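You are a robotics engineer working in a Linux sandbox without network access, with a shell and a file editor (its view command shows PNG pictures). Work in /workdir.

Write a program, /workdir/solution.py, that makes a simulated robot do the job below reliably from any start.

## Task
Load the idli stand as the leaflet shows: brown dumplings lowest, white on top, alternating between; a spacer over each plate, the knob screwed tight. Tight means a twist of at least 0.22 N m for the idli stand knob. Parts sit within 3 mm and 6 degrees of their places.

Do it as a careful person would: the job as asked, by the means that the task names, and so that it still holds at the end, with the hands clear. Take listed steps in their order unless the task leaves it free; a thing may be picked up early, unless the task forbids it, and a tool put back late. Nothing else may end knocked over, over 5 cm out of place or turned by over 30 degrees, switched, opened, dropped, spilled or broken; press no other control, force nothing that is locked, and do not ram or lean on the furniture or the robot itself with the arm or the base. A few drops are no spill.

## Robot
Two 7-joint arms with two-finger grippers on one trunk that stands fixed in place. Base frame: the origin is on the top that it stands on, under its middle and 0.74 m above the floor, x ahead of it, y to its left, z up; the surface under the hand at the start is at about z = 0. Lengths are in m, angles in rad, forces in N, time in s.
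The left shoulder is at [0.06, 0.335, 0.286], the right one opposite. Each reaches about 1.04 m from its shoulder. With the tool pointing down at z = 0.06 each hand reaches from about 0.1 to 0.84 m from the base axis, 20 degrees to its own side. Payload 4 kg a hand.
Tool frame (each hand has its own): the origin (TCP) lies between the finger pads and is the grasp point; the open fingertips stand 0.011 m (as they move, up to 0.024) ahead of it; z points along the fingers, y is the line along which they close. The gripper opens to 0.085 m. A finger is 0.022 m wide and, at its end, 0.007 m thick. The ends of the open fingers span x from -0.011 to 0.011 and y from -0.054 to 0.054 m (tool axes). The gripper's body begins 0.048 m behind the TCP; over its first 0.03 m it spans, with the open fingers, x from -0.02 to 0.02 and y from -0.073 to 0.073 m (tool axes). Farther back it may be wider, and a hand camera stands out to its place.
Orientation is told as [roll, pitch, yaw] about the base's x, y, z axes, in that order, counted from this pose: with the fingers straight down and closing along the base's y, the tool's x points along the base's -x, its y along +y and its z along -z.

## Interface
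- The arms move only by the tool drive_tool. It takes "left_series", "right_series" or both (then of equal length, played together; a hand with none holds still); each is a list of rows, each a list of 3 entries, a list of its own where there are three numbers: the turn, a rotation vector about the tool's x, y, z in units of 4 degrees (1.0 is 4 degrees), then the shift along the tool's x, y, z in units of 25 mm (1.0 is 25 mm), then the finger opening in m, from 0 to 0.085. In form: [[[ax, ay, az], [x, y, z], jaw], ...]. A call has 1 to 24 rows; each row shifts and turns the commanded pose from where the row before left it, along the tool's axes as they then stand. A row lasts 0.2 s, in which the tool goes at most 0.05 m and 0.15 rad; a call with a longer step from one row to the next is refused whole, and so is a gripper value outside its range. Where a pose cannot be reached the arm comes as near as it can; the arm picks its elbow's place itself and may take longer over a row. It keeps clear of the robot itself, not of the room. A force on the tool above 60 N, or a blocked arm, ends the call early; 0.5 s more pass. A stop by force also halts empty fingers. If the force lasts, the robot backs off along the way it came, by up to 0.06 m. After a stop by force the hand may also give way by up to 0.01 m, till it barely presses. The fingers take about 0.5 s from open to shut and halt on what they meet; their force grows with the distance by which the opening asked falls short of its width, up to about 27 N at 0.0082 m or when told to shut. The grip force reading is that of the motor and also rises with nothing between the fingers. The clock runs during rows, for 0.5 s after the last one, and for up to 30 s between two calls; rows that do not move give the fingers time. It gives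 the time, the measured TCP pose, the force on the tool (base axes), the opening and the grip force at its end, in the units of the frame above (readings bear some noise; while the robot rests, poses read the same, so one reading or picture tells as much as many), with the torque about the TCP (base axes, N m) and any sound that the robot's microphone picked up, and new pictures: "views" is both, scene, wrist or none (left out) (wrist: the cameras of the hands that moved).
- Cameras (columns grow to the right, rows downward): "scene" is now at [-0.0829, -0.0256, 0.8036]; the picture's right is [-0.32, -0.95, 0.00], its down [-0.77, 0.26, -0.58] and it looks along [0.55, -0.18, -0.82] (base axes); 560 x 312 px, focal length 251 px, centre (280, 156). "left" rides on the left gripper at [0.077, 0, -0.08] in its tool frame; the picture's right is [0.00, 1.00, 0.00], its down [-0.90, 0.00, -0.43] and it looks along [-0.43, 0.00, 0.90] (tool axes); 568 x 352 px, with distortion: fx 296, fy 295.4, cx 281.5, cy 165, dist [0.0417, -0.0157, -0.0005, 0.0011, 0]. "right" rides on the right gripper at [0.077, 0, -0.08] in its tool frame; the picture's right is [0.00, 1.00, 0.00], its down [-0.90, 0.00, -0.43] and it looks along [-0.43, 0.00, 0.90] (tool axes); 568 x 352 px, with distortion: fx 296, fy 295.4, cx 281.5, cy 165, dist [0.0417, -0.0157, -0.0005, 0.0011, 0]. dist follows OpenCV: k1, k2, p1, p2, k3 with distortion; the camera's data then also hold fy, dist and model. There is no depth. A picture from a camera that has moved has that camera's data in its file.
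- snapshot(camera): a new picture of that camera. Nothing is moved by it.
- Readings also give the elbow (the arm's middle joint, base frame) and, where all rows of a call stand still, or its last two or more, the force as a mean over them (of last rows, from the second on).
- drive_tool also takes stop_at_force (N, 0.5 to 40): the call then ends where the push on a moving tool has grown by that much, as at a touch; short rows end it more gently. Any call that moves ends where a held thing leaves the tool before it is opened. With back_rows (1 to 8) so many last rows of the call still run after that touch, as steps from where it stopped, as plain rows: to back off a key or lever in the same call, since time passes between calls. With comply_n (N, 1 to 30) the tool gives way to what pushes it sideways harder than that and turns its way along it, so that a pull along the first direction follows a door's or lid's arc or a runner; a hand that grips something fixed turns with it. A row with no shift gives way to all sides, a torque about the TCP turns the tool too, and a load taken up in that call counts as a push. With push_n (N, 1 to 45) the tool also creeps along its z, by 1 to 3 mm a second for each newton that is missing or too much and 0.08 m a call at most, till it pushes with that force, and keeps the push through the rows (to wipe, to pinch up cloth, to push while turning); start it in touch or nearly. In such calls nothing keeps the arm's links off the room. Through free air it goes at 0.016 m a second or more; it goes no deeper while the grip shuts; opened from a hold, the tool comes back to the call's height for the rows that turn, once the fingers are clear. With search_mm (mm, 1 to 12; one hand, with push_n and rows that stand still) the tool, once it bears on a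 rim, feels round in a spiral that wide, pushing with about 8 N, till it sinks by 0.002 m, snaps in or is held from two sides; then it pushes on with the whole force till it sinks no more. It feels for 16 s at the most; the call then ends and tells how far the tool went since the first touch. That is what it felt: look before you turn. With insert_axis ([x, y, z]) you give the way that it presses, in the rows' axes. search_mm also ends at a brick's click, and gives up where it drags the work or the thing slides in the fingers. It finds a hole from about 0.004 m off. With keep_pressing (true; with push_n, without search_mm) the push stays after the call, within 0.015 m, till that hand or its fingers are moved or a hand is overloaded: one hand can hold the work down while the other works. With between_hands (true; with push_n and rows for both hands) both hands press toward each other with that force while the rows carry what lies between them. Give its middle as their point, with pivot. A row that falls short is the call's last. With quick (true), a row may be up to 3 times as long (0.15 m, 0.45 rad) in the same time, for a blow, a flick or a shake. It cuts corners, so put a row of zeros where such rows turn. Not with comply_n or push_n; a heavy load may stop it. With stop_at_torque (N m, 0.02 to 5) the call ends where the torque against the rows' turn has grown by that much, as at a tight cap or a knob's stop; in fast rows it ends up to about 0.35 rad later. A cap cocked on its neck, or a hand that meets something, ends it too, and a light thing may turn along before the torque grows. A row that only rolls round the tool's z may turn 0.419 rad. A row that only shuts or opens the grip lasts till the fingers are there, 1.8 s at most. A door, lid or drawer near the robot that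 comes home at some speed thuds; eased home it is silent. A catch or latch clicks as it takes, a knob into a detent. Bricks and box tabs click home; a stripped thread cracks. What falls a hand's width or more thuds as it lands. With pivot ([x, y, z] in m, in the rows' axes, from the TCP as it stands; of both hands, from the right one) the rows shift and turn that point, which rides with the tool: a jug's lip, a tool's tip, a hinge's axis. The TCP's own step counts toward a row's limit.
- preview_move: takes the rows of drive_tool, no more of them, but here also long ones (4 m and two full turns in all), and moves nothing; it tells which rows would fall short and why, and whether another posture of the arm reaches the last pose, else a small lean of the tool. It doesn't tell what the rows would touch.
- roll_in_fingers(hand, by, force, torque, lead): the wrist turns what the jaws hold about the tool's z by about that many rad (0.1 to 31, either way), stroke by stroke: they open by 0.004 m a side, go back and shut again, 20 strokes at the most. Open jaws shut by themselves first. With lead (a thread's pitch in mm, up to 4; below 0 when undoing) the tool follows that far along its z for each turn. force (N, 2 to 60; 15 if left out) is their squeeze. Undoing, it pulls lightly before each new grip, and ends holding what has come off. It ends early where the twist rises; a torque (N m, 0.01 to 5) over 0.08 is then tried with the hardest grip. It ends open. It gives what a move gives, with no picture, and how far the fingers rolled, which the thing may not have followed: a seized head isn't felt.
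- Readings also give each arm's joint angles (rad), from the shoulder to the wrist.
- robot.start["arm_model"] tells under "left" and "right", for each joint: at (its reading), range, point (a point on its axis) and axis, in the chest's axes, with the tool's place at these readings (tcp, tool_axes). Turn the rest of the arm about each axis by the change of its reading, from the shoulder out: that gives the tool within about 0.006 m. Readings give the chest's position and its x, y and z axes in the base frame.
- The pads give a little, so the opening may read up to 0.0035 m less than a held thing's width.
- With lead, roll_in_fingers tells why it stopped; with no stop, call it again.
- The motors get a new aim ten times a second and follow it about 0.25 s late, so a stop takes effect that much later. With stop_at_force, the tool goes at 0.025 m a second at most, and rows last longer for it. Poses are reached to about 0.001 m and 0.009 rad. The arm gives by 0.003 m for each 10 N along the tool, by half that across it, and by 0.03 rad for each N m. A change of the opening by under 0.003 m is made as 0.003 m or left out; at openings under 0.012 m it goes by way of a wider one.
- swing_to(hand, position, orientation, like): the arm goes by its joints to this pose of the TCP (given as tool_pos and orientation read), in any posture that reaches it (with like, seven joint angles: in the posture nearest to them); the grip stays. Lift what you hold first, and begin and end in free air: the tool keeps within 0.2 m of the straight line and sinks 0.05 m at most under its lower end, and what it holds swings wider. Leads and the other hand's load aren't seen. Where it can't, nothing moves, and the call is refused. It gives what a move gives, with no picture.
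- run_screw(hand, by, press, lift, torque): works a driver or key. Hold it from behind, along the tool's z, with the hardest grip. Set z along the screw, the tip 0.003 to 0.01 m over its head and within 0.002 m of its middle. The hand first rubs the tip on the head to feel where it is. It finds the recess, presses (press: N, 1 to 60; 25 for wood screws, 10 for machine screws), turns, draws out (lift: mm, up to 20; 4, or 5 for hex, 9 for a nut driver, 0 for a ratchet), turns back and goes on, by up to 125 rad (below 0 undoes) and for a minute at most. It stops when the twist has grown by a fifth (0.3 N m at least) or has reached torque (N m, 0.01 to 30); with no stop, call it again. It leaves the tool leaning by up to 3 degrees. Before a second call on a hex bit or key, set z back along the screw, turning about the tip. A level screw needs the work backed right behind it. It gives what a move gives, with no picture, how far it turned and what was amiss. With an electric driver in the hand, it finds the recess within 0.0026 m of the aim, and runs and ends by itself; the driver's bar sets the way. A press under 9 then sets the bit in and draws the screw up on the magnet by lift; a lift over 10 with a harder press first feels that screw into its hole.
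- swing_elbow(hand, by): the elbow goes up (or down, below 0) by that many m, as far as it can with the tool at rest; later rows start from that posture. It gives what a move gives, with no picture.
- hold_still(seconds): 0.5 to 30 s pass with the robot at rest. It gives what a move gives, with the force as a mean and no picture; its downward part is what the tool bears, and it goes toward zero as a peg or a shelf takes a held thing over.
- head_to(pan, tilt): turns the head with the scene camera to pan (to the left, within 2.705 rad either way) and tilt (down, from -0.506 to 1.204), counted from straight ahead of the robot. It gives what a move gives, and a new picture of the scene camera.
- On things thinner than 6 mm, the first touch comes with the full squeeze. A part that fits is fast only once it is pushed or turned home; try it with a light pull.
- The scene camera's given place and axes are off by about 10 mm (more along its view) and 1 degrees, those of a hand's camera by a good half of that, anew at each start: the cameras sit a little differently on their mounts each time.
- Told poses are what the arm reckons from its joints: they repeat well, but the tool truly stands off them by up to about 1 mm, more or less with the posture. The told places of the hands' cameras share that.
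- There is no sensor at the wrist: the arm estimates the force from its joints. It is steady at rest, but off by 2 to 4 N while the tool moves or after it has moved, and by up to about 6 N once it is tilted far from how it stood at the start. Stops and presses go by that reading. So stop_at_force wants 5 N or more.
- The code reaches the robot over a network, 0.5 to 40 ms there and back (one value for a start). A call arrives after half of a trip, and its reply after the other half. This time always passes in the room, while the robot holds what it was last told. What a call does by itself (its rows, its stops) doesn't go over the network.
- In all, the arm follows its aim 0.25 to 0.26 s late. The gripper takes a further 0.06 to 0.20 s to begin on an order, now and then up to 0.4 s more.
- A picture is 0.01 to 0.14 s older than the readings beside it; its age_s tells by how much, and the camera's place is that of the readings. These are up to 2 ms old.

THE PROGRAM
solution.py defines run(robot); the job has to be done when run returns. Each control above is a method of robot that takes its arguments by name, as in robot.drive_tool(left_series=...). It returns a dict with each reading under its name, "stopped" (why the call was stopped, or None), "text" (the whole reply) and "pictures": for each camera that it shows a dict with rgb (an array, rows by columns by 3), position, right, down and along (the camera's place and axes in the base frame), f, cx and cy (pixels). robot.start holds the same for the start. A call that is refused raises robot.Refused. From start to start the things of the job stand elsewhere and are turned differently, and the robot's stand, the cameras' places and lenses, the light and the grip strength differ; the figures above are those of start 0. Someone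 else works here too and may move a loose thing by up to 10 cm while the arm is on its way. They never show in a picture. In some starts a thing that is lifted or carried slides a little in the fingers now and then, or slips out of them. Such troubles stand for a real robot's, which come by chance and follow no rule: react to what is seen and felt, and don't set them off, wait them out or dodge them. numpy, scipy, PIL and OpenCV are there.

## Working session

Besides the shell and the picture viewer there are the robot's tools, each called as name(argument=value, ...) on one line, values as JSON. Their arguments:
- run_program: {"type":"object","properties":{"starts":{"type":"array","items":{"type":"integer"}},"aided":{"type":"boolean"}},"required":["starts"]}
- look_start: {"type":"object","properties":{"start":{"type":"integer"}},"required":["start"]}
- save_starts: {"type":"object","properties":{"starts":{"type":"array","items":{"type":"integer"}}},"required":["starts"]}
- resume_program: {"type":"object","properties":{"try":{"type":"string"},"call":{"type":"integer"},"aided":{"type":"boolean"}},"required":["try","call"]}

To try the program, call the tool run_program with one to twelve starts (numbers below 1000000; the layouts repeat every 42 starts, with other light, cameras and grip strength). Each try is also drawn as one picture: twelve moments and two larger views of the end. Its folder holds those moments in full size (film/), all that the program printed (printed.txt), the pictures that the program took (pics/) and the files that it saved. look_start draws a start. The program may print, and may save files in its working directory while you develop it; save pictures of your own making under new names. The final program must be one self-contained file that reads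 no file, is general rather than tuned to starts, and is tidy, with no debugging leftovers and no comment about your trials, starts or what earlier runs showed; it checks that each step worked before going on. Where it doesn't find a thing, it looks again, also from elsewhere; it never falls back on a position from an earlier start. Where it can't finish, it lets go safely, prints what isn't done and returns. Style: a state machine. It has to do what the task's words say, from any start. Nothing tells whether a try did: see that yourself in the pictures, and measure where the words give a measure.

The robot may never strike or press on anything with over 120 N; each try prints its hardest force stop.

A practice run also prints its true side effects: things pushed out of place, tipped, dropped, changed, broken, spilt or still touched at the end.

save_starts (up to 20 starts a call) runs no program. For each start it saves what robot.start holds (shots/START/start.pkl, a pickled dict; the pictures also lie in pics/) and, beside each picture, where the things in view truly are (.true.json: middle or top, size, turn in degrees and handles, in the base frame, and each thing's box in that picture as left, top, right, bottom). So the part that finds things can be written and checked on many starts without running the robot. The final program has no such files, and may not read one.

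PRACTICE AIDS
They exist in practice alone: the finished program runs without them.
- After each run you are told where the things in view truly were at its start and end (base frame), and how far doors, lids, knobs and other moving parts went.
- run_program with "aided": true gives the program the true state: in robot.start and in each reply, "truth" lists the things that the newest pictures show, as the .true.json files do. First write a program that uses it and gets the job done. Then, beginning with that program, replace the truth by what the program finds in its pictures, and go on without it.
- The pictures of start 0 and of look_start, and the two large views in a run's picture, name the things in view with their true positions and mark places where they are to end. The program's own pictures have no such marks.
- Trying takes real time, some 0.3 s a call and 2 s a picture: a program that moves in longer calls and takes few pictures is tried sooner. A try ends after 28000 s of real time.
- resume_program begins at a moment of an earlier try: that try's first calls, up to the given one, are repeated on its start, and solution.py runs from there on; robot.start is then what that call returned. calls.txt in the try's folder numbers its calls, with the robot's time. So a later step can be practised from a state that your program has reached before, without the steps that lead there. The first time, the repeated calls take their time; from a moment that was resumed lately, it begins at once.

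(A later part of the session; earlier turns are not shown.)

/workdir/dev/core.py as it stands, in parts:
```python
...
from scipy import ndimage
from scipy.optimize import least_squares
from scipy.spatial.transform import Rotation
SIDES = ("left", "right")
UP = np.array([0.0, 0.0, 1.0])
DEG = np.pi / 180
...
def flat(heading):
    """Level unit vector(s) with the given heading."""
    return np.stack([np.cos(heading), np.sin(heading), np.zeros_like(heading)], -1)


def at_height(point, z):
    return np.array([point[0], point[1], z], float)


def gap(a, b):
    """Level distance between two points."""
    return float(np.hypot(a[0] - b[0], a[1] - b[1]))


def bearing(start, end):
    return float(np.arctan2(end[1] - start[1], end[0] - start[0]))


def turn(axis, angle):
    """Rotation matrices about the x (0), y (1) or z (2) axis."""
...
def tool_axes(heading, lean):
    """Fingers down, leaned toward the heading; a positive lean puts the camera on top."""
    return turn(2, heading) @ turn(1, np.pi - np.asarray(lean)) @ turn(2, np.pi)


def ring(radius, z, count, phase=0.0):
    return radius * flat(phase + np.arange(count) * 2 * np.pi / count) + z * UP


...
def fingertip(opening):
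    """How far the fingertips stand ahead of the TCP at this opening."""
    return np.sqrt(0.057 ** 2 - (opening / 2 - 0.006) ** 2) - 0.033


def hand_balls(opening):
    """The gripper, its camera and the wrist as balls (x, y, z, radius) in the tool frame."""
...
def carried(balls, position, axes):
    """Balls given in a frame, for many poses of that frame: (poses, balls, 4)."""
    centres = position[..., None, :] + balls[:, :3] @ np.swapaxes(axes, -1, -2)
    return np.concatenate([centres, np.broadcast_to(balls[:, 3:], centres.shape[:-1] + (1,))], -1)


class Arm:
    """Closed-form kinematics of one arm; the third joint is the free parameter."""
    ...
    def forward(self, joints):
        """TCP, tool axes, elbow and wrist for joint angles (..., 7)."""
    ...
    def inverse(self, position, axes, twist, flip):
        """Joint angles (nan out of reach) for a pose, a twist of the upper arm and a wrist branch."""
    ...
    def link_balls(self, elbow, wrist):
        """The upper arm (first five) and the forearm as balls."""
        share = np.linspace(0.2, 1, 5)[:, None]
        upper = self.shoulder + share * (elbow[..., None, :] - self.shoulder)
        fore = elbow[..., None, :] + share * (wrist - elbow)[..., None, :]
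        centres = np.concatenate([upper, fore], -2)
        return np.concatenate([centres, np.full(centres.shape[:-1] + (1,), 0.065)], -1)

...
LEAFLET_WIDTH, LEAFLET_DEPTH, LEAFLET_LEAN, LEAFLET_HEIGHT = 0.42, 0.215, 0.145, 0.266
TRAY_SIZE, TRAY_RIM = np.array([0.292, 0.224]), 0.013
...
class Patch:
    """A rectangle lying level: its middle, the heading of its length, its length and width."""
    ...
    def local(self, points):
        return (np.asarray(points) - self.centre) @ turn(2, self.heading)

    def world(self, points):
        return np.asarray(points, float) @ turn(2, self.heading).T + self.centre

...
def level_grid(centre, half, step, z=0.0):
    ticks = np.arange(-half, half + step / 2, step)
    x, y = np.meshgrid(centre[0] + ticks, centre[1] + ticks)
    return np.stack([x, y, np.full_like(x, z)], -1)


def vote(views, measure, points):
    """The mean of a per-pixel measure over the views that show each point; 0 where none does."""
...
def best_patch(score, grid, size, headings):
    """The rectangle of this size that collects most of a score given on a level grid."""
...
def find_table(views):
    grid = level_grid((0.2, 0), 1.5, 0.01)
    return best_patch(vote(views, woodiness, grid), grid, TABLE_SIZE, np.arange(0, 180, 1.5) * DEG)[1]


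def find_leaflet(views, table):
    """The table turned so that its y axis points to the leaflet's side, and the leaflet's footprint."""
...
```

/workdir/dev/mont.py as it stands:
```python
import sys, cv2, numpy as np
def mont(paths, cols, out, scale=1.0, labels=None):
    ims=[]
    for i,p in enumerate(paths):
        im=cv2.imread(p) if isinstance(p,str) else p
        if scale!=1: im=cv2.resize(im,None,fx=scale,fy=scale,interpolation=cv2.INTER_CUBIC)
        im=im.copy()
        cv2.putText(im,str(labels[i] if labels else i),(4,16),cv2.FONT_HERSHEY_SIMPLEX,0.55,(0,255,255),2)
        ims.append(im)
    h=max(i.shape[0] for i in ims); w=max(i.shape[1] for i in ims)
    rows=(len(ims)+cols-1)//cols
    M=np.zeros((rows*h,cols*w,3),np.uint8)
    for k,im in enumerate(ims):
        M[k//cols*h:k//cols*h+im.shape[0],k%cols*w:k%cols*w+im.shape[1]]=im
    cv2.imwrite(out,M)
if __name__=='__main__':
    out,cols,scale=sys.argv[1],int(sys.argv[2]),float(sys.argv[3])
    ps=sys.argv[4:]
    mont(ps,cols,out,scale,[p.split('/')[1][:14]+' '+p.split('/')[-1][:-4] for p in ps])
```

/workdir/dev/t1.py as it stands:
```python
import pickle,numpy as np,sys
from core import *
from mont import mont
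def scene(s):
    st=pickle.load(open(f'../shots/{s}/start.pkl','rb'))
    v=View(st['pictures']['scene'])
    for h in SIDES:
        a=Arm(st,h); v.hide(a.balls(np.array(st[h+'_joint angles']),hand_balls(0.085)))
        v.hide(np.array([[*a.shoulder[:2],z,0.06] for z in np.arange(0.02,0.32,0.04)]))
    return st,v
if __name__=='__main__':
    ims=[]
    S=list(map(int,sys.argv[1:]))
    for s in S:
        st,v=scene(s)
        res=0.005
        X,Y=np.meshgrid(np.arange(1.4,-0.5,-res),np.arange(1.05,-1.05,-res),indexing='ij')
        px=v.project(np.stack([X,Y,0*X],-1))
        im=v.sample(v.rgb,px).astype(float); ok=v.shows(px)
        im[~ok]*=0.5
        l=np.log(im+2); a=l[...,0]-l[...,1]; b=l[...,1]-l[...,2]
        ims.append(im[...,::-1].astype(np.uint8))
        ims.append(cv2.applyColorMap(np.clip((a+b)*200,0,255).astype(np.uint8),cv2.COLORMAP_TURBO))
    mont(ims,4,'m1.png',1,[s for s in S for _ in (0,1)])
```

View /workdir/dev/m1.png

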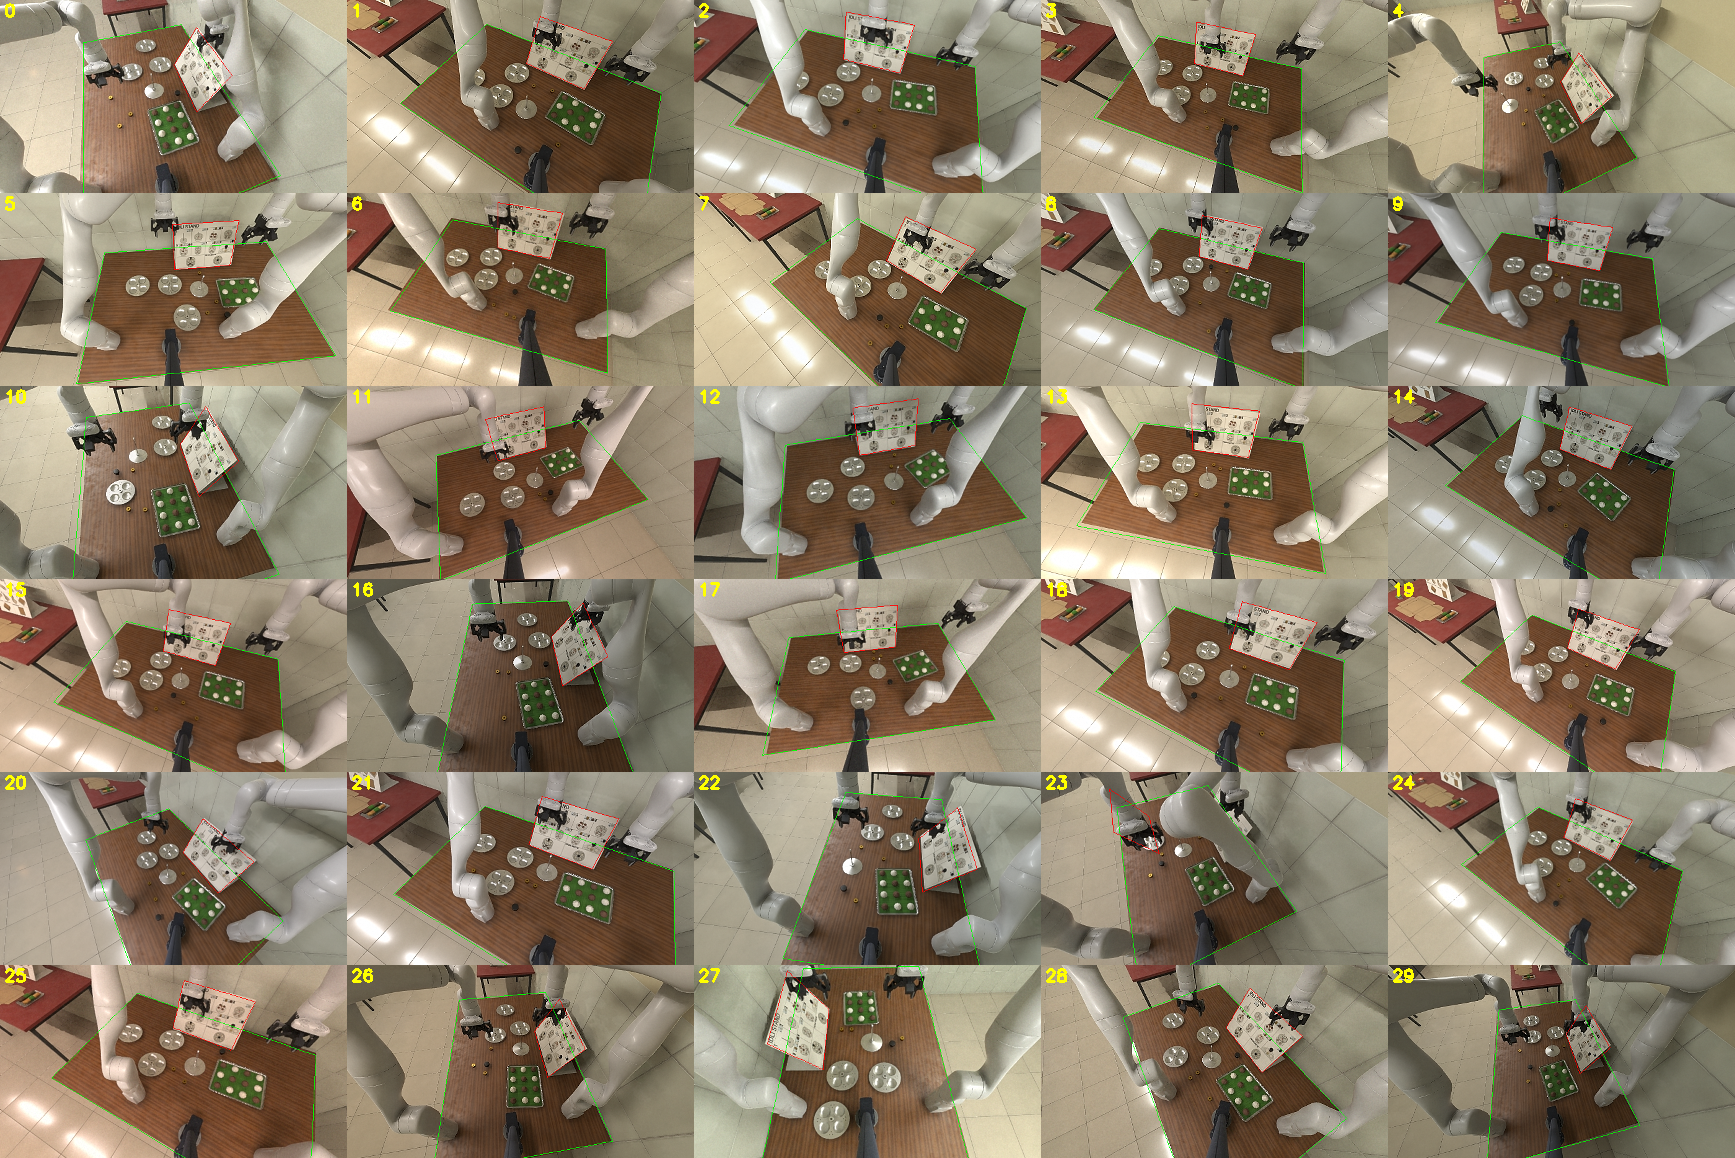

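```bash
cd /workdir; cat > src/f_things.py <<'E'

# ---------------------------------------------------------------- the parts

PLATE_FACE, HUB_TOP, HUB_RADIUS, BORE_RADIUS = 0.012, 0.026, 0.011, 0.0045
WELL_CIRCLE, WELL_FLOOR = 0.046, 0.003
COLLAR_TOP, ROD_TOP, ROD_RADIUS, TIER = 0.022, 0.163, 0.004, 0.044
TRAY_FLOOR = 0.004


@dataclass(frozen=True)
class Kind:
    """A kind of part: its shape and how it is held."""
    name: str
    profile: tuple          # (radius, height) points of its outline, from the base up
    width: float            # between the fingers when held
    squeeze: float          # the opening asked for to hold it
    clear: float            # the opening with which the fingers go round it
    bite: float             # how far above its base the fingers end
    leans: tuple            # leans of the tool in degrees, the best first

    @property
    def radius(self):
        return max(r for r, _ in self.profile)

    @property
    def height(self):
        return self.profile[-1][1]


DUMPLING_PROFILE = ((0.011, 0), (0.0165, 0.005), (0.0185, 0.012), (0.0165, 0.019), (0.009, 0.027), (0.001, 0.033))
DUMPLING_LEANS = (0, 10, -10, 20, -20, 30, -30, 40)
PLATE = Kind("plate", ((0.078, 0), (0.082, PLATE_FACE), (HUB_RADIUS, HUB_TOP)),
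             0.022, 0.0, 0.044, 0.0147, (40, 47, 34, 54, 61))
SPACER = Kind("spacer", ((0.011, 0), (0.011, 0.018)), 0.022, 0.0, 0.042, 0.003, (40, 47, 34, 54, 61))
KNOB = Kind("knob", ((0.0105, 0), (0.017, 0.014), (0.017, 0.025), (0.015, 0.027)),
            0.033, 0.0, 0.054, 0.008, (0, 20, -20, 40, -35, 55))
BROWN = Kind("brown dumpling", DUMPLING_PROFILE, 0.035, 0.031, 0.048, 0.0085, DUMPLING_LEANS)
WHITE = Kind("white dumpling", DUMPLING_PROFILE, 0.035, 0.031, 0.048, 0.0085, DUMPLING_LEANS)
STAND = Kind("stand", ((0.062, 0), (0.062, 0.003), (HUB_RADIUS, COLLAR_TOP)),
             0.008, 0.0, 0.040, 0.100, (70, 80, 60))
DUMPLINGS = (BROWN, WHITE)


@dataclass(eq=False)
class Thing:
    kind: Kind
    at: np.ndarray          # the middle of its base
    yaw: float = 0.0        # of a plate: the heading of its steam holes
    axis: np.ndarray = field(default_factory=lambda: UP.copy())

    def posts(self):
        """Upright cylinders (x, y, radius, top) that hold it."""
        x, y, z = self.at
        if self.kind is PLATE:
            return [(x, y, PLATE.radius, z + PLATE_FACE), (x, y, HUB_RADIUS, z + HUB_TOP)]
        if self.kind is STAND:
            return [(x, y, STAND.radius, 0.008), (x, y, 0.035, 0.016), (x, y, HUB_RADIUS, COLLAR_TOP),
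                    (x, y, ROD_RADIUS, ROD_TOP)]
        return [(x, y, self.kind.radius, z + self.kind.height)]

    def balls(self):
        """Balls that hold it, for when it is carried."""
        if self.kind is PLATE:
            rim = np.vstack([ring(0.071, 0.008, 16), ring(0.035, 0.008, 6)])
            return np.c_[self.at + rim, np.full(len(rim), 0.012)]
        if self.kind is STAND:
            return np.c_[self.at + ring(0.052, 0.010, 12), np.full(12, 0.010)]
        return np.array([[*(self.at + self.axis * self.kind.height / 2), self.kind.radius + 0.002]])


def grip_offset(kind, heading, lean):
    """From the middle of a part's base to the TCP, with the pads' lowest corner on the part's axis."""
    axes = tool_axes(heading, lean)
    tip = fingertip(kind.width)
    corner = -0.011 * np.clip(lean / (35 * DEG), -1, 1)
    offset = -axes[..., 0] * corner - axes[..., 2] * tip
    offset[..., 2] = kind.bite + tip * np.cos(lean) + 0.011 * abs(np.sin(lean))
    return offset

E
cat > src/g_plan.py <<'E'

# ---------------------------------------------------------------- obstacles and planning

class Obstacles:
    """The table's top, upright cylinders, convex solids and balls."""

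    def __init__(self):
        self.posts, self.solids, self.balls = [], [], []

    def add_solid(self, patch, faces, margin):
        """A convex solid from (outward normal, point on the face) pairs in a patch's frame."""
        normals = np.array([np.divide(n, np.linalg.norm(n)) for n, _ in faces]) @ turn(2, patch.heading).T
        points = patch.world([point for _, point in faces])
        self.solids.append((normals, (normals * points).sum(1) + margin))

    def add_box(self, patch, top, margin, lean=0.0):
        """A box on a patch; its face on the -y side leans back by `lean` over its height."""
        x, y = patch.size / 2
        self.add_solid(patch, [((1, 0, 0), (x, 0, 0)), ((-1, 0, 0), (-x, 0, 0)), ((0, 1, 0), (0, y, 0)),
                               ((0, -top, lean), (0, -y, 0)), ((0, 0, 1), (0, 0, top))], margin)

    def clearance(self, balls, posts=()):
        """The least distance of any of the balls (..., n, 4) from the obstacles and further posts."""
        balls = np.asarray(balls, np.float32)
        x, y, z = balls[..., 0], balls[..., 1], balls[..., 2]
        least = z.copy()
        for px, py, radius, top in np.array(self.posts + list(posts), np.float32).reshape(-1, 4):
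            aside, above = np.hypot(x - px, y - py) - radius, z - top
            outside = np.hypot(np.maximum(aside, 0), np.maximum(above, 0))
            least = np.minimum(least, outside + np.minimum(np.maximum(aside, above), 0))
        for normals, offsets in self.solids:
            least = np.minimum(least, np.max([balls[..., :3] @ n - d for n, d in zip(normals, offsets)], 0))
        for bx, by, bz, radius in np.array(self.balls, np.float32).reshape(-1, 4):
            least = np.minimum(least, np.sqrt((x - bx) ** 2 + (y - by) ** 2 + (z - bz) ** 2) - radius)
        return np.nan_to_num((least - balls[..., 3]).min(-1), nan=-1.0)


def own_column(arm):
    """The arm's fixed lower part, which its hand has to keep off."""
    return [(*arm.shoulder[:2], 0.060, 0.20), (*arm.shoulder[:2], 0.066, arm.shoulder[2] + 0.06)]


def arm_clearance(arm, obstacles, joints, hand):
    position, axes, elbow, wrist = arm.forward(joints)
    return np.minimum(obstacles.clearance(arm.link_balls(elbow, wrist)),
                      obstacles.clearance(carried(hand, position, axes), own_column(arm)))


@dataclass
class Postures:
    """For each of some tool paths and each wrist branch, the best way for an arm to follow it."""
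    cost: np.ndarray        # (paths, 2); inf where there is none
    joints: np.ndarray      # (paths, 2, 7) at the last point of the path


def postures(arm, obstacles, points, axes, hand, room=0.002):
    """Rates straight tool paths, given as points (paths, n, 3) with fixed tool axes (paths, 3, 3)."""
    twists, flips = np.array([0, 0.35, -0.35, 0.7, -0.7, 1.1, -1.1]), np.array([1, -1])
    joints = arm.inverse(points[:, None, None], axes[:, None, None, None],
                         twists[:, None], flips[:, None, None])
    slack = arm.slack(joints).min(-1)
    with np.errstate(invalid="ignore"):
        jump = np.abs(np.diff(joints, axis=-2)).max((-1, -2), initial=0)
        fine = (slack > 0.1) & (jump < 0.8)
    cost = np.full(fine.shape, np.inf)
    paths = np.flatnonzero(fine.any((1, 2)))
    if len(paths):
        spare = np.full(len(points), -1.0)
        spare[paths] = obstacles.clearance(carried(hand, points[paths], axes[paths, None]),
                                           own_column(arm)).min(-1)
        fine &= (spare > room)[:, None, None]
        path, _, twist = np.nonzero(fine)
        good = joints[fine]
        links = obstacles.clearance(arm.link_balls(*arm.forward(good)[2:])).min(-1, initial=1)

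        def short(value, enough):
            return np.maximum(0, 1 - value / enough) ** 2

        cost[fine] = np.where(links < 0.005, np.inf, (
            3 * short(slack[fine], 0.5) + 3 * short(good[..., 3].min(-1), 0.8)
            + 2 * short(np.abs(good[..., 5]).min(-1), 0.45) + 3 * short(spare[path], 0.015)
            + 2 * short(links, 0.06) + 0.4 * twists[twist] ** 2 + 0.5 * jump[fine]))
    best = cost.argmin(-1)[..., None]
    return Postures(np.take_along_axis(cost, best, -1)[..., 0],
                    np.take_along_axis(joints[..., -1, :], best[..., None], -2)[..., 0, :])


def travel_cost(a, b):
    """A measure for the swing between two sets of joint angles."""
    return np.sqrt((((a - b) * [1.5, 1.5, 1.2, 1.0, 0.7, 0.7, 0.4]) ** 2).sum(-1))


def joint_line(a, b, step=0.035):
    return np.linspace(a, b, 2 + int(travel_cost(a, b) / step))


def route(arm, obstacles, start, goal, hand, upright=None):
    """Joint angles to swing through from start to goal, or None.

    With `upright`, a direction in the tool frame, that direction is kept pointing roughly up.
    """
    ends = arm_clearance(arm, obstacles, np.array([start, goal]), hand)

    def passable(joints, tilt):
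        need = np.minimum(0.022, np.minimum(ends[0] - 0.002 + 0.04 * travel_cost(joints, start),
                                            ends[1] - 0.002 + 0.04 * travel_cost(joints, goal)))
        fine = arm_clearance(arm, obstacles, joints, hand) > need
        return fine if upright is None else fine & ((arm.forward(joints)[1] @ upright)[:, 2] > np.cos(tilt))

    def raised(joints):
        position, axes = arm.forward(joints)[:2]
        inward = np.r_[(arm.shoulder - position)[:2], 0]
        shifts = np.array([rise * UP + share * inward for rise in (0.06, 0.13, 0.22) for share in (0, 0.2, -0.2)])
        return arm.inverse(position + shifts, axes, joints[2] * arm.sign[2], np.sign(joints[5]))

    random = np.random.default_rng(0)
    for tilt, count, spread in ((20 * DEG, 150, 0.25), (45 * DEG, 300, 0.5), (np.pi, 500, 0.9)):
        between = start + random.random((count, 1)) * (goal - start) + random.normal(0, spread, (count, 7))
        nodes = np.vstack([raised(start), raised(goal), between])
        nodes = nodes[arm.slack(nodes) > 0.1]
        nodes = np.vstack([start, goal, nodes[passable(nodes, tilt)][:70]])
        lengths = travel_cost(nodes[:, None], nodes[None]) + 0.3
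        checked = set()
        for _ in range(250):
            distance, before = dijkstra(lengths, indices=1, return_predecessors=True)
            if not np.isfinite(distance[0]):
                break
            path = [0]
            while path[-1] != 1:
                path.append(before[path[-1]])
            for a, b in zip(path, path[1:]):
                if (a, b) not in checked and not passable(joint_line(nodes[a], nodes[b])[1:], tilt).all():
                    lengths[a, b] = lengths[b, a] = np.inf
                    break
                checked.add((a, b))
            else:
                return [stop for a, b in zip(path, path[1:]) for stop in short_swings(arm, nodes[a], nodes[b])]
    return None


def short_swings(arm, a, b):
    """Splits a swing until the tool stays close to the straight line in each part."""
    path = arm.forward(np.linspace(a, b, 11))[0]
    stray = np.linalg.norm(path - np.linspace(path[0], path[-1], 11), axis=1).max()
    sag = min(path[0, 2], path[-1, 2]) - path[:, 2].min()
    if stray < 0.11 and sag < 0.03 and np.abs(a - b).max() < 2.6:
        return [b]
    return short_swings(arm, a, (a + b) / 2) + short_swings(arm, (a + b) / 2, b)

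E
sed -i 's/^from scipy.optimize import least_squares/from scipy.optimize import least_squares\nfrom scipy.sparse.csgraph import dijkstra/' src/a_head.py
cat > dev/build.py <<'E'
import glob,sys
core=''.join(open(f).read() for f in sorted(glob.glob('/workdir/src/*.py'))).rstrip()+'\n'
open('/workdir/dev/core.py','w').write(core)
extra=''.join('\n\n'+open('/workdir/dev/'+f).read() for f in sys.argv[1:] if f!='final')
if len(sys.argv)>1: open('/workdir/solution.py','w').write(core+extra)
E
python3 dev/build.py; cd dev; cat > lay.py <<'E'
import json,pickle,numpy as np
from core import *
KINDS={'idli stand foot':STAND,'idli plate':PLATE,'brass spacer':SPACER,'ragi dumpling':BROWN,'rice dumpling':WHITE}
def from_truth(t):
    k=KINDS[t['name']]; return Thing(k,at_height(t['centre'],t['foot_top_z'][0]),np.radians(t['yaw']))
def layout(s):
    th={}
    for c in ('scene','left','right'):
        for t in json.load(open(f'/workdir/shots/{s}/pics/000_{c}.true.json'))['things']:
            if t['name'] in KINDS: th[(t['name'],tuple(t['centre']))]=t
    return [from_truth(t) for t in th.values()]
if __name__=='__main__':
    for s in range(30):
        L=layout(s); print(s,[sum(t.kind is k for t in L) for k in KINDS.values()],[t.at[:2].tolist() for t in L if t.kind is STAND],np.mean([t.at[:2] for t in L if t.kind in DUMPLINGS],0).round(2))
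E
python3 lay.py
```

```text
0 [1, 3, 3, 6, 3] [[0.545, -0.067]] [ 0.29 -0.11]
1 [1, 3, 3, 6, 3] [[0.226, 0.198]] [ 0.33 -0.05]
2 [1, 3, 3, 6, 3] [[0.357, 0.129]] [ 0.41 -0.12]
3 [1, 3, 0, 6, 6] [[0.271, 0.196]] [ 0.34 -0.1 ]
4 [1, 3, 3, 6, 3] [[0.51, 0.181]] [ 0.29 -0.11]
5 [1, 3, 3, 5, 4] [[0.345, -0.219]] [ 0.31 -0.46]
6 [1, 3, 1, 6, 5] [[0.311, 0.17]] [ 0.33 -0.09]
7 [1, 3, 3, 6, 3] [[0.357, 0.189]] [ 0.33 -0.09]
8 [1, 3, 1, 6, 5] [[0.308, 0.186]] [ 0.35 -0.09]
9 [1, 3, 3, 6, 3] [[0.332, 0.128]] [ 0.36 -0.13]
10 [1, 3, 3, 6, 3] [[0.695, 0.035]] [ 0.28 -0.11]
11 [1, 3, 1, 6, 5] [[0.309, -0.259]] [ 0.39 -0.51]
12 [1, 3, 3, 6, 3] [[0.315, -0.267]] [ 0.36 -0.53]
13 [1, 3, 3, 6, 3] [[0.328, 0.146]] [ 0.36 -0.12]
14 [1, 3, 3, 6, 3] [[0.353, 0.234]] [ 0.36 -0.02]
15 [1, 3, 3, 6, 3] [[0.351, 0.132]] [ 0.38 -0.14]
16 [1, 3, 3, 6, 3] [[0.537, -0.035]] [ 0.27 -0.11]
17 [1, 3, 3, 6, 3] [[0.357, -0.162]] [ 0.37 -0.44]
18 [1, 3, 3, 6, 3] [[0.333, 0.131]] [ 0.34 -0.13]
19 [1, 3, 2, 6, 4] [[0.267, 0.178]] [ 0.32 -0.09]
20 [1, 3, 2, 6, 4] [[0.326, 0.129]] [ 0.2 -0.1]
21 [1, 3, 3, 6, 3] [[0.427, 0.143]] [ 0.38 -0.08]
22 [1, 3, 3, 6, 3] [[0.441, 0.159]] [ 0.33 -0.11]
23 [1, 3, 3, 6, 3] [[0.548, -0.04]] [ 0.27 -0.12]
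24 [1, 3, 3, 6, 3] [[0.4, 0.243]] [ 0.4  -0.02]
25 [1, 3, 2, 6, 4] [[0.358, 0.119]] [ 0.38 -0.12]
26 [1, 3, 3, 6, 3] [[0.538, -0.128]] [ 0.26 -0.1 ]
27 [1, 3, 3, 6, 3] [[0.413, -0.044]] [0.67 0.01]
28 [1, 3, 3, 6, 3] [[0.335, 0.148]] [ 0.2  -0.08]
29 [1, 3, 2, 6, 4] [[0.539, -0.101]] [ 0.29 -0.09]
```

```bash
cd /workdir; cat > src/h_world.py <<'E'

# ---------------------------------------------------------------- what stands where

HEADINGS = np.arange(36) * 10 * DEG
TRUNK = [(0.0, 0.0, 0.065, 0.03), (0.0, 0.0, 0.060, 0.72), (0.03, 0.0, 0.045, 0.35)]
HEAD = [(-0.05, 0.0, 0.80, 0.13)]


@dataclass
class Transfer:
    """One way to take a part and put it somewhere else."""
    cost: float
    side: str
    lean: float
    pick_heading: float
    pick_joints: np.ndarray
    place_heading: float
    place_joints: np.ndarray


class World:
    """The program's picture of the table, and the planning that rests on it."""

    def __init__(self, arms):
        self.arms = arms
        self.table = self.leaflet = self.tray = self.stand = None
        self.loose = []         # parts that lie about
        self.stack = []         # parts that are on the stand
        self.parked = {}        # side: joint angles at which that arm waits

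    def things(self):
        return self.loose + self.stack + ([self.stand] if self.stand else [])

    def obstacles(self, other_arm=None, without=()):
        """Everything but the given things; `other_arm` is the (side, joints) of the resting arm."""
        found = Obstacles()
        found.posts += TRUNK
        found.balls += HEAD
        shoulders = self.table.local([arm.shoulder for arm in self.arms.values()])
        for normal, edge in (((0, 1, 0), self.table.size[1] / 2), ((1, 0, 0), self.table.size[0] / 2 + 0.02),
                             ((-1, 0, 0), self.table.size[0] / 2 + 0.02)):
            wall = np.multiply(normal, max(edge, (shoulders @ normal).max() + 0.11))
            found.add_solid(self.table, [(np.negative(normal), wall)], 0.0)
        found.add_box(self.leaflet, LEAFLET_HEIGHT, 0.010, LEAFLET_LEAN)
        if self.tray:
            found.add_box(self.tray, TRAY_FLOOR, 0.0)
            for axis in (0, 1):
                for sign in (-1, 1):
                    size, middle = self.tray.size.copy(), np.zeros(3)
                    size[axis], middle[axis] = 0.008, sign * (size[axis] / 2 - 0.004)
                    found.add_box(Patch(self.tray.world(middle), self.tray.heading, size), TRAY_RIM, 0.0)
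        for thing in self.things():
            if thing not in without:
                found.posts += thing.posts()
        if other_arm:
            arm = self.arms[other_arm[0]]
            found.posts += own_column(arm)
            position, axes, elbow, wrist = arm.forward(other_arm[1])
            coarse = np.array([(0.01, 0, z, 0.085) for z in (-0.04, -0.11, -0.18, -0.25)])
            found.balls += list(np.vstack([arm.link_balls(elbow, wrist), carried(coarse, position, axes)])
                                + [0, 0, 0, 0.02])
        return found

    def around(self, side, without=()):
        """The obstacles for one arm while the other one is parked."""
        other = opposite(side)
        return self.obstacles((other, self.parked[other]), without)

    def choose_parking(self):
        """Folds each arm high over its base, turned as far outward as the walls allow."""
        obstacles = self.obstacles()
        for side, arm in self.arms.items():
            outward = np.sign(arm.shoulder[1]) * np.arange(-0.3, 1.21, 0.1)
            joints = np.array([(pan, lift, 0, 1.55 - lift, 0, 1.6, 0)
                               for pan in outward for lift in (-0.15, 0.05, -0.35)]) * arm.sign
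            room = arm_clearance(arm, obstacles, joints, hand_balls(0.085))
            away = joints[:, 0] * arm.sign[0] * np.sign(arm.shoulder[1])
            self.parked[side] = joints[np.argmax(np.minimum(room, 0.08) + 0.02 * away - 0.01 * joints[:, 1])]

    def approaches(self, side, thing, lean, headings, hover, obstacles):
        """Rates straight ways down onto a part, from `hover` above the grip."""
        grips = thing.at + grip_offset(thing.kind, headings, lean)
        rises = np.linspace(0, hover, 4)[:, None] * UP
        return postures(self.arms[side], obstacles, grips[:, None] + rises, tool_axes(headings, lean),
                        hand_balls(thing.kind.clear))

    def hover(self, goal):
        """How far above its place a part is brought before it goes straight down."""
        if gap(goal.at, self.stand.at) < PLATE.radius and goal.kind is not STAND:
            return max(ROD_TOP + 0.025 - goal.at[2], 0.06)
        return 0.06

    def transfers(self, thing, goal, joints, leans=None):
        """The ways to bring a part to a goal, the best first; `joints` is how the arms stand."""
        options = []
        shift = goal.yaw - thing.yaw if thing.kind is PLATE else 0.0
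        for side in SIDES:
            obstacles = self.around(side, [thing])
            for rank, lean in enumerate(np.multiply(leans or thing.kind.leans, DEG)):
                pick = self.approaches(side, thing, lean, HEADINGS, PICK_HOVER, obstacles)
                if not np.isfinite(pick.cost).any():
                    continue
                place = self.approaches(side, goal, lean, HEADINGS + shift, self.hover(goal), obstacles)
                first, second = pick.joints.reshape(-1, 7), place.joints.reshape(-1, 7)
                total = (0.25 * rank + pick.cost.reshape(-1, 1) + place.cost.reshape(1, -1)
                         + 0.1 * travel_cost(first, joints[side])[:, None]
                         + 0.3 * travel_cost(first[:, None], second[None]))
                total = np.nan_to_num(total, nan=np.inf, posinf=np.inf)
                steps = np.arange(len(first)) // 2
                if thing.kind is PLATE and not np.isnan(goal.yaw):
                    total[(steps[:, None] - steps) % (len(HEADINGS) // 4) != 0] = np.inf
                for i in np.argsort(total.min(1))[:3]:
                    j = total[i].argmin()
                    if np.isfinite(total[i, j]):
                        options.append(Transfer(total[i, j], side, lean, HEADINGS[steps[i]], first[i],
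                                                HEADINGS[steps[j]] + shift, second[j]))
        return sorted(options, key=lambda option: option.cost)


PICK_HOVER = 0.09


def opposite(side):
    return SIDES[1 - SIDES.index(side)]


def well_of(plate, index):
    return plate.at + WELL_CIRCLE * flat(plate.yaw + (45 + 90 * index) * DEG) + WELL_FLOOR * UP

E
python3 dev/build.py; cd dev; cat > t3.py <<'E'
import time,sys
from t1 import *
from lay import *
def world(s):
    st,v=scene(s)
    W=World({h:Arm(st,h) for h in SIDES})
    T=find_table([v]); W.table,W.leaflet=find_leaflet([v],T)
    if s==23:
        W.table=Patch(T.centre,np.pi,T.size); W.leaflet=Patch(W.table.world([0.05,0.322,0]),np.pi,W.leaflet.size)
    g=level_grid((0.3,0),0.8,0.005,0.004)
    W.tray=best_patch(vote([v],leafiness,g)+0.5,g,TRAY_SIZE-0.02,np.arange(0,180,2)*DEG)[1]; W.tray.size=TRAY_SIZE
    L=layout(s); W.stand=[t for t in L if t.kind is STAND][0]; W.loose=[t for t in L if t.kind is not STAND]
    W.choose_parking()
    return st,W
if __name__=='__main__':
  for s in map(int,sys.argv[1:]):
    st,W=world(s); t0=time.time(); J=dict(W.parked); out=[]
    S=W.stand.at; yaw=bearing(S,W.arms['left' if S[1]>0 else 'right'].shoulder)
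    def do(kinds,goal,leans=None,keep=False):
        best=None
        for t in [t for t in W.loose if t.kind in kinds][:3 if kinds!=DUMPLINGS else 2]:
            o=W.transfers(t,goal,J,leans)
            if o and (best is None or o[0].cost<best[0].cost): best=(o[0],t)
        if best is None: out.append(f'{goal.kind.name[0]}:NONE'); W.stack.append(goal); return
        o,t=best; arm=W.arms[o.side]; ob=W.around(o.side,[t])
        r1=route(arm,W.around(o.side),J[o.side],o.pick_joints,hand_balls(0.085))
        p,R=arm.forward(o.pick_joints)[:2]; b=t.balls(); b[:,:3]=(b[:,:3]+PICK_HOVER*UP-p)@R
        r2=route(arm,ob,o.pick_joints,o.place_joints,np.vstack([hand_balls(t.kind.width),b]),R.T@UP)
        out.append(f'{t.kind.name[0]}:{o.side[0]}{o.lean/DEG:.0f}/{o.cost:.1f}/{len(r1) if r1 else "X"}{len(r2) if r2 else "X"}')
        J.update(W.parked); J[o.side]=o.place_joints
        if not keep: W.loose.remove(t)
        W.stack.append(goal)
    for k in range(3):
        P=Thing(PLATE,at_height(S,COLLAR_TOP+TIER*k),yaw+k*np.pi/4); do((PLATE,),P)
        if any(t.kind is SPACER for t in W.loose): do((SPACER,),Thing(SPACER,P.at+HUB_TOP*UP))
        for i in range(4): do(DUMPLINGS,Thing(BROWN,well_of(P,i)),keep=k==0)
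    K=Thing(KNOB,at_height(S,0.154))
    kc=[W.approaches(h,K,0.,HEADINGS,0.06,W.around(h)).cost.min().round(1) for h in SIDES]
    print(s,' '.join(out),'knob',*kc,f'{time.time()-t0:.0f}s',flush=True)
E
(timeout 550 python3 t3.py $(seq 0 14) > o1.txt 2>&1 &  timeout 550 python3 t3.py $(seq 15 29) > o2.txt 2>&1; wait); cat o1.txt o2.txt
```

```text
0 p:r47/0.9/12 s:r40/1.8/12 b:NONE b:NONE b:NONE b:NONE p:r40/0.4/22 s:r40/1.9/12 b:NONE b:NONE b:NONE b:NONE p:r61/2.4/22 s:r40/1.9/11 b:NONE b:NONE b:NONE b:NONE knob 0.0 0.0 21s
1 p:r47/0.9/23 s:r40/1.7/12 b:NONE b:NONE b:NONE b:NONE p:r40/0.4/22 s:r40/1.8/12 b:NONE b:NONE b:NONE b:NONE p:l40/1.3/14 s:r40/2.0/32 b:NONE b:NONE b:NONE b:NONE knob 1.3 0.1 21s
2 p:r47/0.8/22 s:r40/1.8/22 b:NONE b:NONE b:NONE b:NONE p:r40/0.4/12 s:r40/1.8/12 b:NONE b:NONE b:NONE b:NONE p:l40/1.0/12 s:l40/2.1/42 b:NONE b:NONE b:NONE b:NONE knob 0.0 0.0 23s
3 p:r47/0.9/22 b:NONE b:NONE b:NONE b:NONE p:r40/0.4/12 b:NONE b:NONE b:NONE b:NONE p:l40/0.8/12 b:NONE b:NONE b:NONE b:NONE knob 0.7 0.0 18s
4 p:r47/0.8/12 s:r40/1.7/22 b:NONE b:NONE b:NONE b:NONE p:r40/0.5/12 s:r40/1.8/12 b:NONE b:NONE b:NONE b:NONE p:r40/0.7/12 s:r40/1.8/22 b:NONE b:NONE b:NONE b:NONE knob 0.0 3.3 29s
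5 p:l47/0.8/12 s:l40/1.7/12 b:NONE b:NONE b:NONE b:NONE p:l40/0.3/22 s:r40/2.7/22 b:NONE b:NONE b:NONE b:NONE p:l40/0.8/42 s:NONE b:NONE b:NONE b:NONE b:NONE knob 0.0 0.1 17s
6 p:r47/0.9/22 s:r47/2.6/32 b:NONE b:NONE b:NONE b:NONE p:r40/0.4/12 b:NONE b:NONE b:NONE b:NONE p:l40/1.0/12 b:NONE b:NONE b:NONE b:NONE knob 0.2 0.0 22s
7 p:l47/1.0/32 s:r40/2.0/22 b:NONE b:NONE b:NONE b:NONE p:r40/0.4/12 s:r40/1.8/22 b:NONE b:NONE b:NONE b:NONE p:l40/1.0/13 s:r40/2.1/21 b:NONE b:NONE b:NONE b:NONE knob 0.0 0.0 24s
8 p:r47/0.8/22 s:r40/1.8/12 b:NONE b:NONE b:NONE b:NONE p:r40/0.4/12 b:NONE b:NONE b:NONE b:NONE p:l40/1.0/22 b:NONE b:NONE b:NONE b:NONE knob 0.3 0.0 17s
9 p:r47/0.9/22 s:r40/1.7/12 b:NONE b:NONE b:NONE b:NONE p:r40/0.4/12 s:l40/2.0/22 b:NONE b:NONE b:NONE b:NONE p:l40/0.8/32 s:r61/5.4/XX b:NONE b:NONE b:NONE b:NONE knob 0.0 0.0 32s
10 p:r47/0.8/12 s:r40/1.7/12 b:NONE b:NONE b:NONE b:NONE p:r40/0.5/22 s:r40/1.8/12 b:NONE b:NONE b:NONE b:NONE p:r54/1.7/12 s:r40/1.9/11 b:NONE b:NONE b:NONE b:NONE knob inf inf 19s
11 p:l47/0.8/12 s:l40/1.7/12 b:NONE b:NONE b:NONE b:NONE p:l40/0.4/22 b:NONE b:NONE b:NONE b:NONE p:l40/0.9/32 b:NONE b:NONE b:NONE b:NONE knob 0.1 0.6 13s
12 p:l47/0.9/12 s:l40/1.7/22 b:NONE b:NONE b:NONE b:NONE p:l40/0.4/22 s:l40/1.7/12 b:NONE b:NONE b:NONE b:NONE p:l40/0.8/22 s:r40/2.9/22 b:NONE b:NONE b:NONE b:NONE knob 0.3 0.5 12s
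13 p:r47/0.9/22 s:r40/1.7/12 b:NONE b:NONE b:NONE b:NONE p:r40/0.4/12 s:r40/1.7/12 b:NONE b:NONE b:NONE b:NONE p:l40/1.0/32 s:r40/4.6/X5 b:NONE b:NONE b:NONE b:NONE knob 0.1 0.0 31s
14 p:l47/0.9/32 s:r40/1.9/22 b:NONE b:NONE b:NONE b:NONE p:r40/0.4/12 s:r40/1.9/12 b:NONE b:NONE b:NONE b:NONE p:l40/0.9/12 s:r40/4.5/3X b:NONE b:NONE b:NONE b:NONE knob 0.1 0.1 22s
15 p:r47/0.8/22 s:r40/1.8/12 b:NONE b:NONE b:NONE b:NONE p:r40/0.3/12 s:r40/1.8/12 b:NONE b:NONE b:NONE b:NONE p:l40/0.9/12 s:r40/2.0/12 b:NONE b:NONE b:NONE b:NONE knob 0.0 0.0 21s
16 p:l47/0.8/22 s:l40/1.7/22 b:NONE b:NONE b:NONE b:NONE p:l40/0.5/22 s:l40/1.7/12 b:NONE b:NONE b:NONE b:NONE p:r47/1.3/12 s:r40/1.9/11 b:NONE b:NONE b:NONE b:NONE knob 0.0 0.0 21s
17 p:l47/0.9/32 s:l40/1.7/22 b:NONE b:NONE b:NONE b:NONE p:l40/0.4/12 s:l40/1.8/22 b:NONE b:NONE b:NONE b:NONE p:l40/0.6/12 s:l34/3.9/22 b:NONE b:NONE b:NONE b:NONE knob 0.0 0.0 15s
18 p:r47/0.9/22 s:r40/1.7/12 b:NONE b:NONE b:NONE b:NONE p:r40/0.4/12 s:r40/2.2/22 b:NONE b:NONE b:NONE b:NONE p:l40/1.0/12 s:l40/2.4/52 b:NONE b:NONE b:NONE b:NONE knob 0.0 0.0 22s
19 p:r47/0.9/22 s:r40/1.8/12 b:NONE b:NONE b:NONE b:NONE p:r40/0.4/12 s:r40/1.8/12 b:NONE b:NONE b:NONE b:NONE p:l40/0.9/12 b:NONE b:NONE b:NONE b:NONE knob 0.6 0.0 25s
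20 p:l47/1.0/12 s:r40/2.1/32 b:NONE b:NONE b:NONE b:NONE p:r40/0.4/22 s:l40/2.6/22 b:NONE b:NONE b:NONE b:NONE p:l40/0.5/22 b:NONE b:NONE b:NONE b:NONE knob 0.0 0.0 27s
21 p:l47/0.9/12 s:l40/2.0/22 b:NONE b:NONE b:NONE b:NONE p:r40/0.6/22 s:r40/2.2/12 b:NONE b:NONE b:NONE b:NONE p:l40/0.8/12 s:l47/2.3/32 b:NONE b:NONE b:NONE b:NONE knob 0.0 0.0 22s
22 p:r47/0.8/12 s:r40/1.7/12 b:NONE b:NONE b:NONE b:NONE p:r40/0.7/22 s:r40/1.7/12 b:NONE b:NONE b:NONE b:NONE p:r61/2.2/12 s:r40/1.8/12 b:NONE b:NONE b:NONE b:NONE knob 0.0 0.0 21s
23 p:r47/0.8/22 s:r40/1.7/12 b:NONE b:NONE b:NONE b:NONE p:r40/0.4/12 s:r40/1.9/12 b:NONE b:NONE b:NONE b:NONE p:r54/1.8/22 s:r40/2.2/22 b:NONE b:NONE b:NONE b:NONE knob 0.0 0.0 19s
24 p:l47/0.9/12 s:r40/1.9/22 b:NONE b:NONE b:NONE b:NONE p:r40/0.4/12 s:r40/1.7/12 b:NONE b:NONE b:NONE b:NONE p:l40/0.7/12 s:r40/1.9/21 b:NONE b:NONE b:NONE b:NONE knob 0.0 1.0 23s
25 p:r47/0.9/22 s:l40/2.1/22 b:NONE b:NONE b:NONE b:NONE p:r40/0.6/22 s:l54/3.3/42 b:NONE b:NONE b:NONE b:NONE p:l40/0.8/12 b:NONE b:NONE b:NONE b:NONE knob 0.0 0.0 23s
26 p:r47/0.9/12 s:r40/1.8/12 b:NONE b:NONE b:NONE b:NONE p:r40/0.4/12 s:r40/1.9/12 b:NONE b:NONE b:NONE b:NONE p:r61/2.5/23 s:r40/1.9/11 b:NONE b:NONE b:NONE b:NONE knob 2.5 0.0 23s
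27 p:l47/0.9/32 s:l40/1.9/12 b:NONE b:NONE b:NONE b:NONE p:l40/0.5/22 s:l40/2.0/22 b:NONE b:NONE b:NONE b:NONE p:r40/0.9/22 s:l34/2.8/12 b:NONE b:NONE b:NONE b:NONE knob 0.0 0.0 23s
28 p:l47/1.0/12 s:r40/1.9/22 b:NONE b:NONE b:NONE b:NONE p:r40/0.3/22 s:r40/1.8/12 b:NONE b:NONE b:NONE b:NONE p:r40/0.5/12 s:r40/2.1/31 b:NONE b:NONE b:NONE b:NONE knob 0.0 0.0 22s
29 p:r47/0.9/12 s:r40/1.8/12 b:NONE b:NONE b:NONE b:NONE p:r40/0.4/22 s:NONE b:NONE b:NONE b:NONE b:NONE p:l54/1.9/22 s:NONE b:NONE b:NONE b:NONE b:NONE knob 0.2 0.0 19s
```

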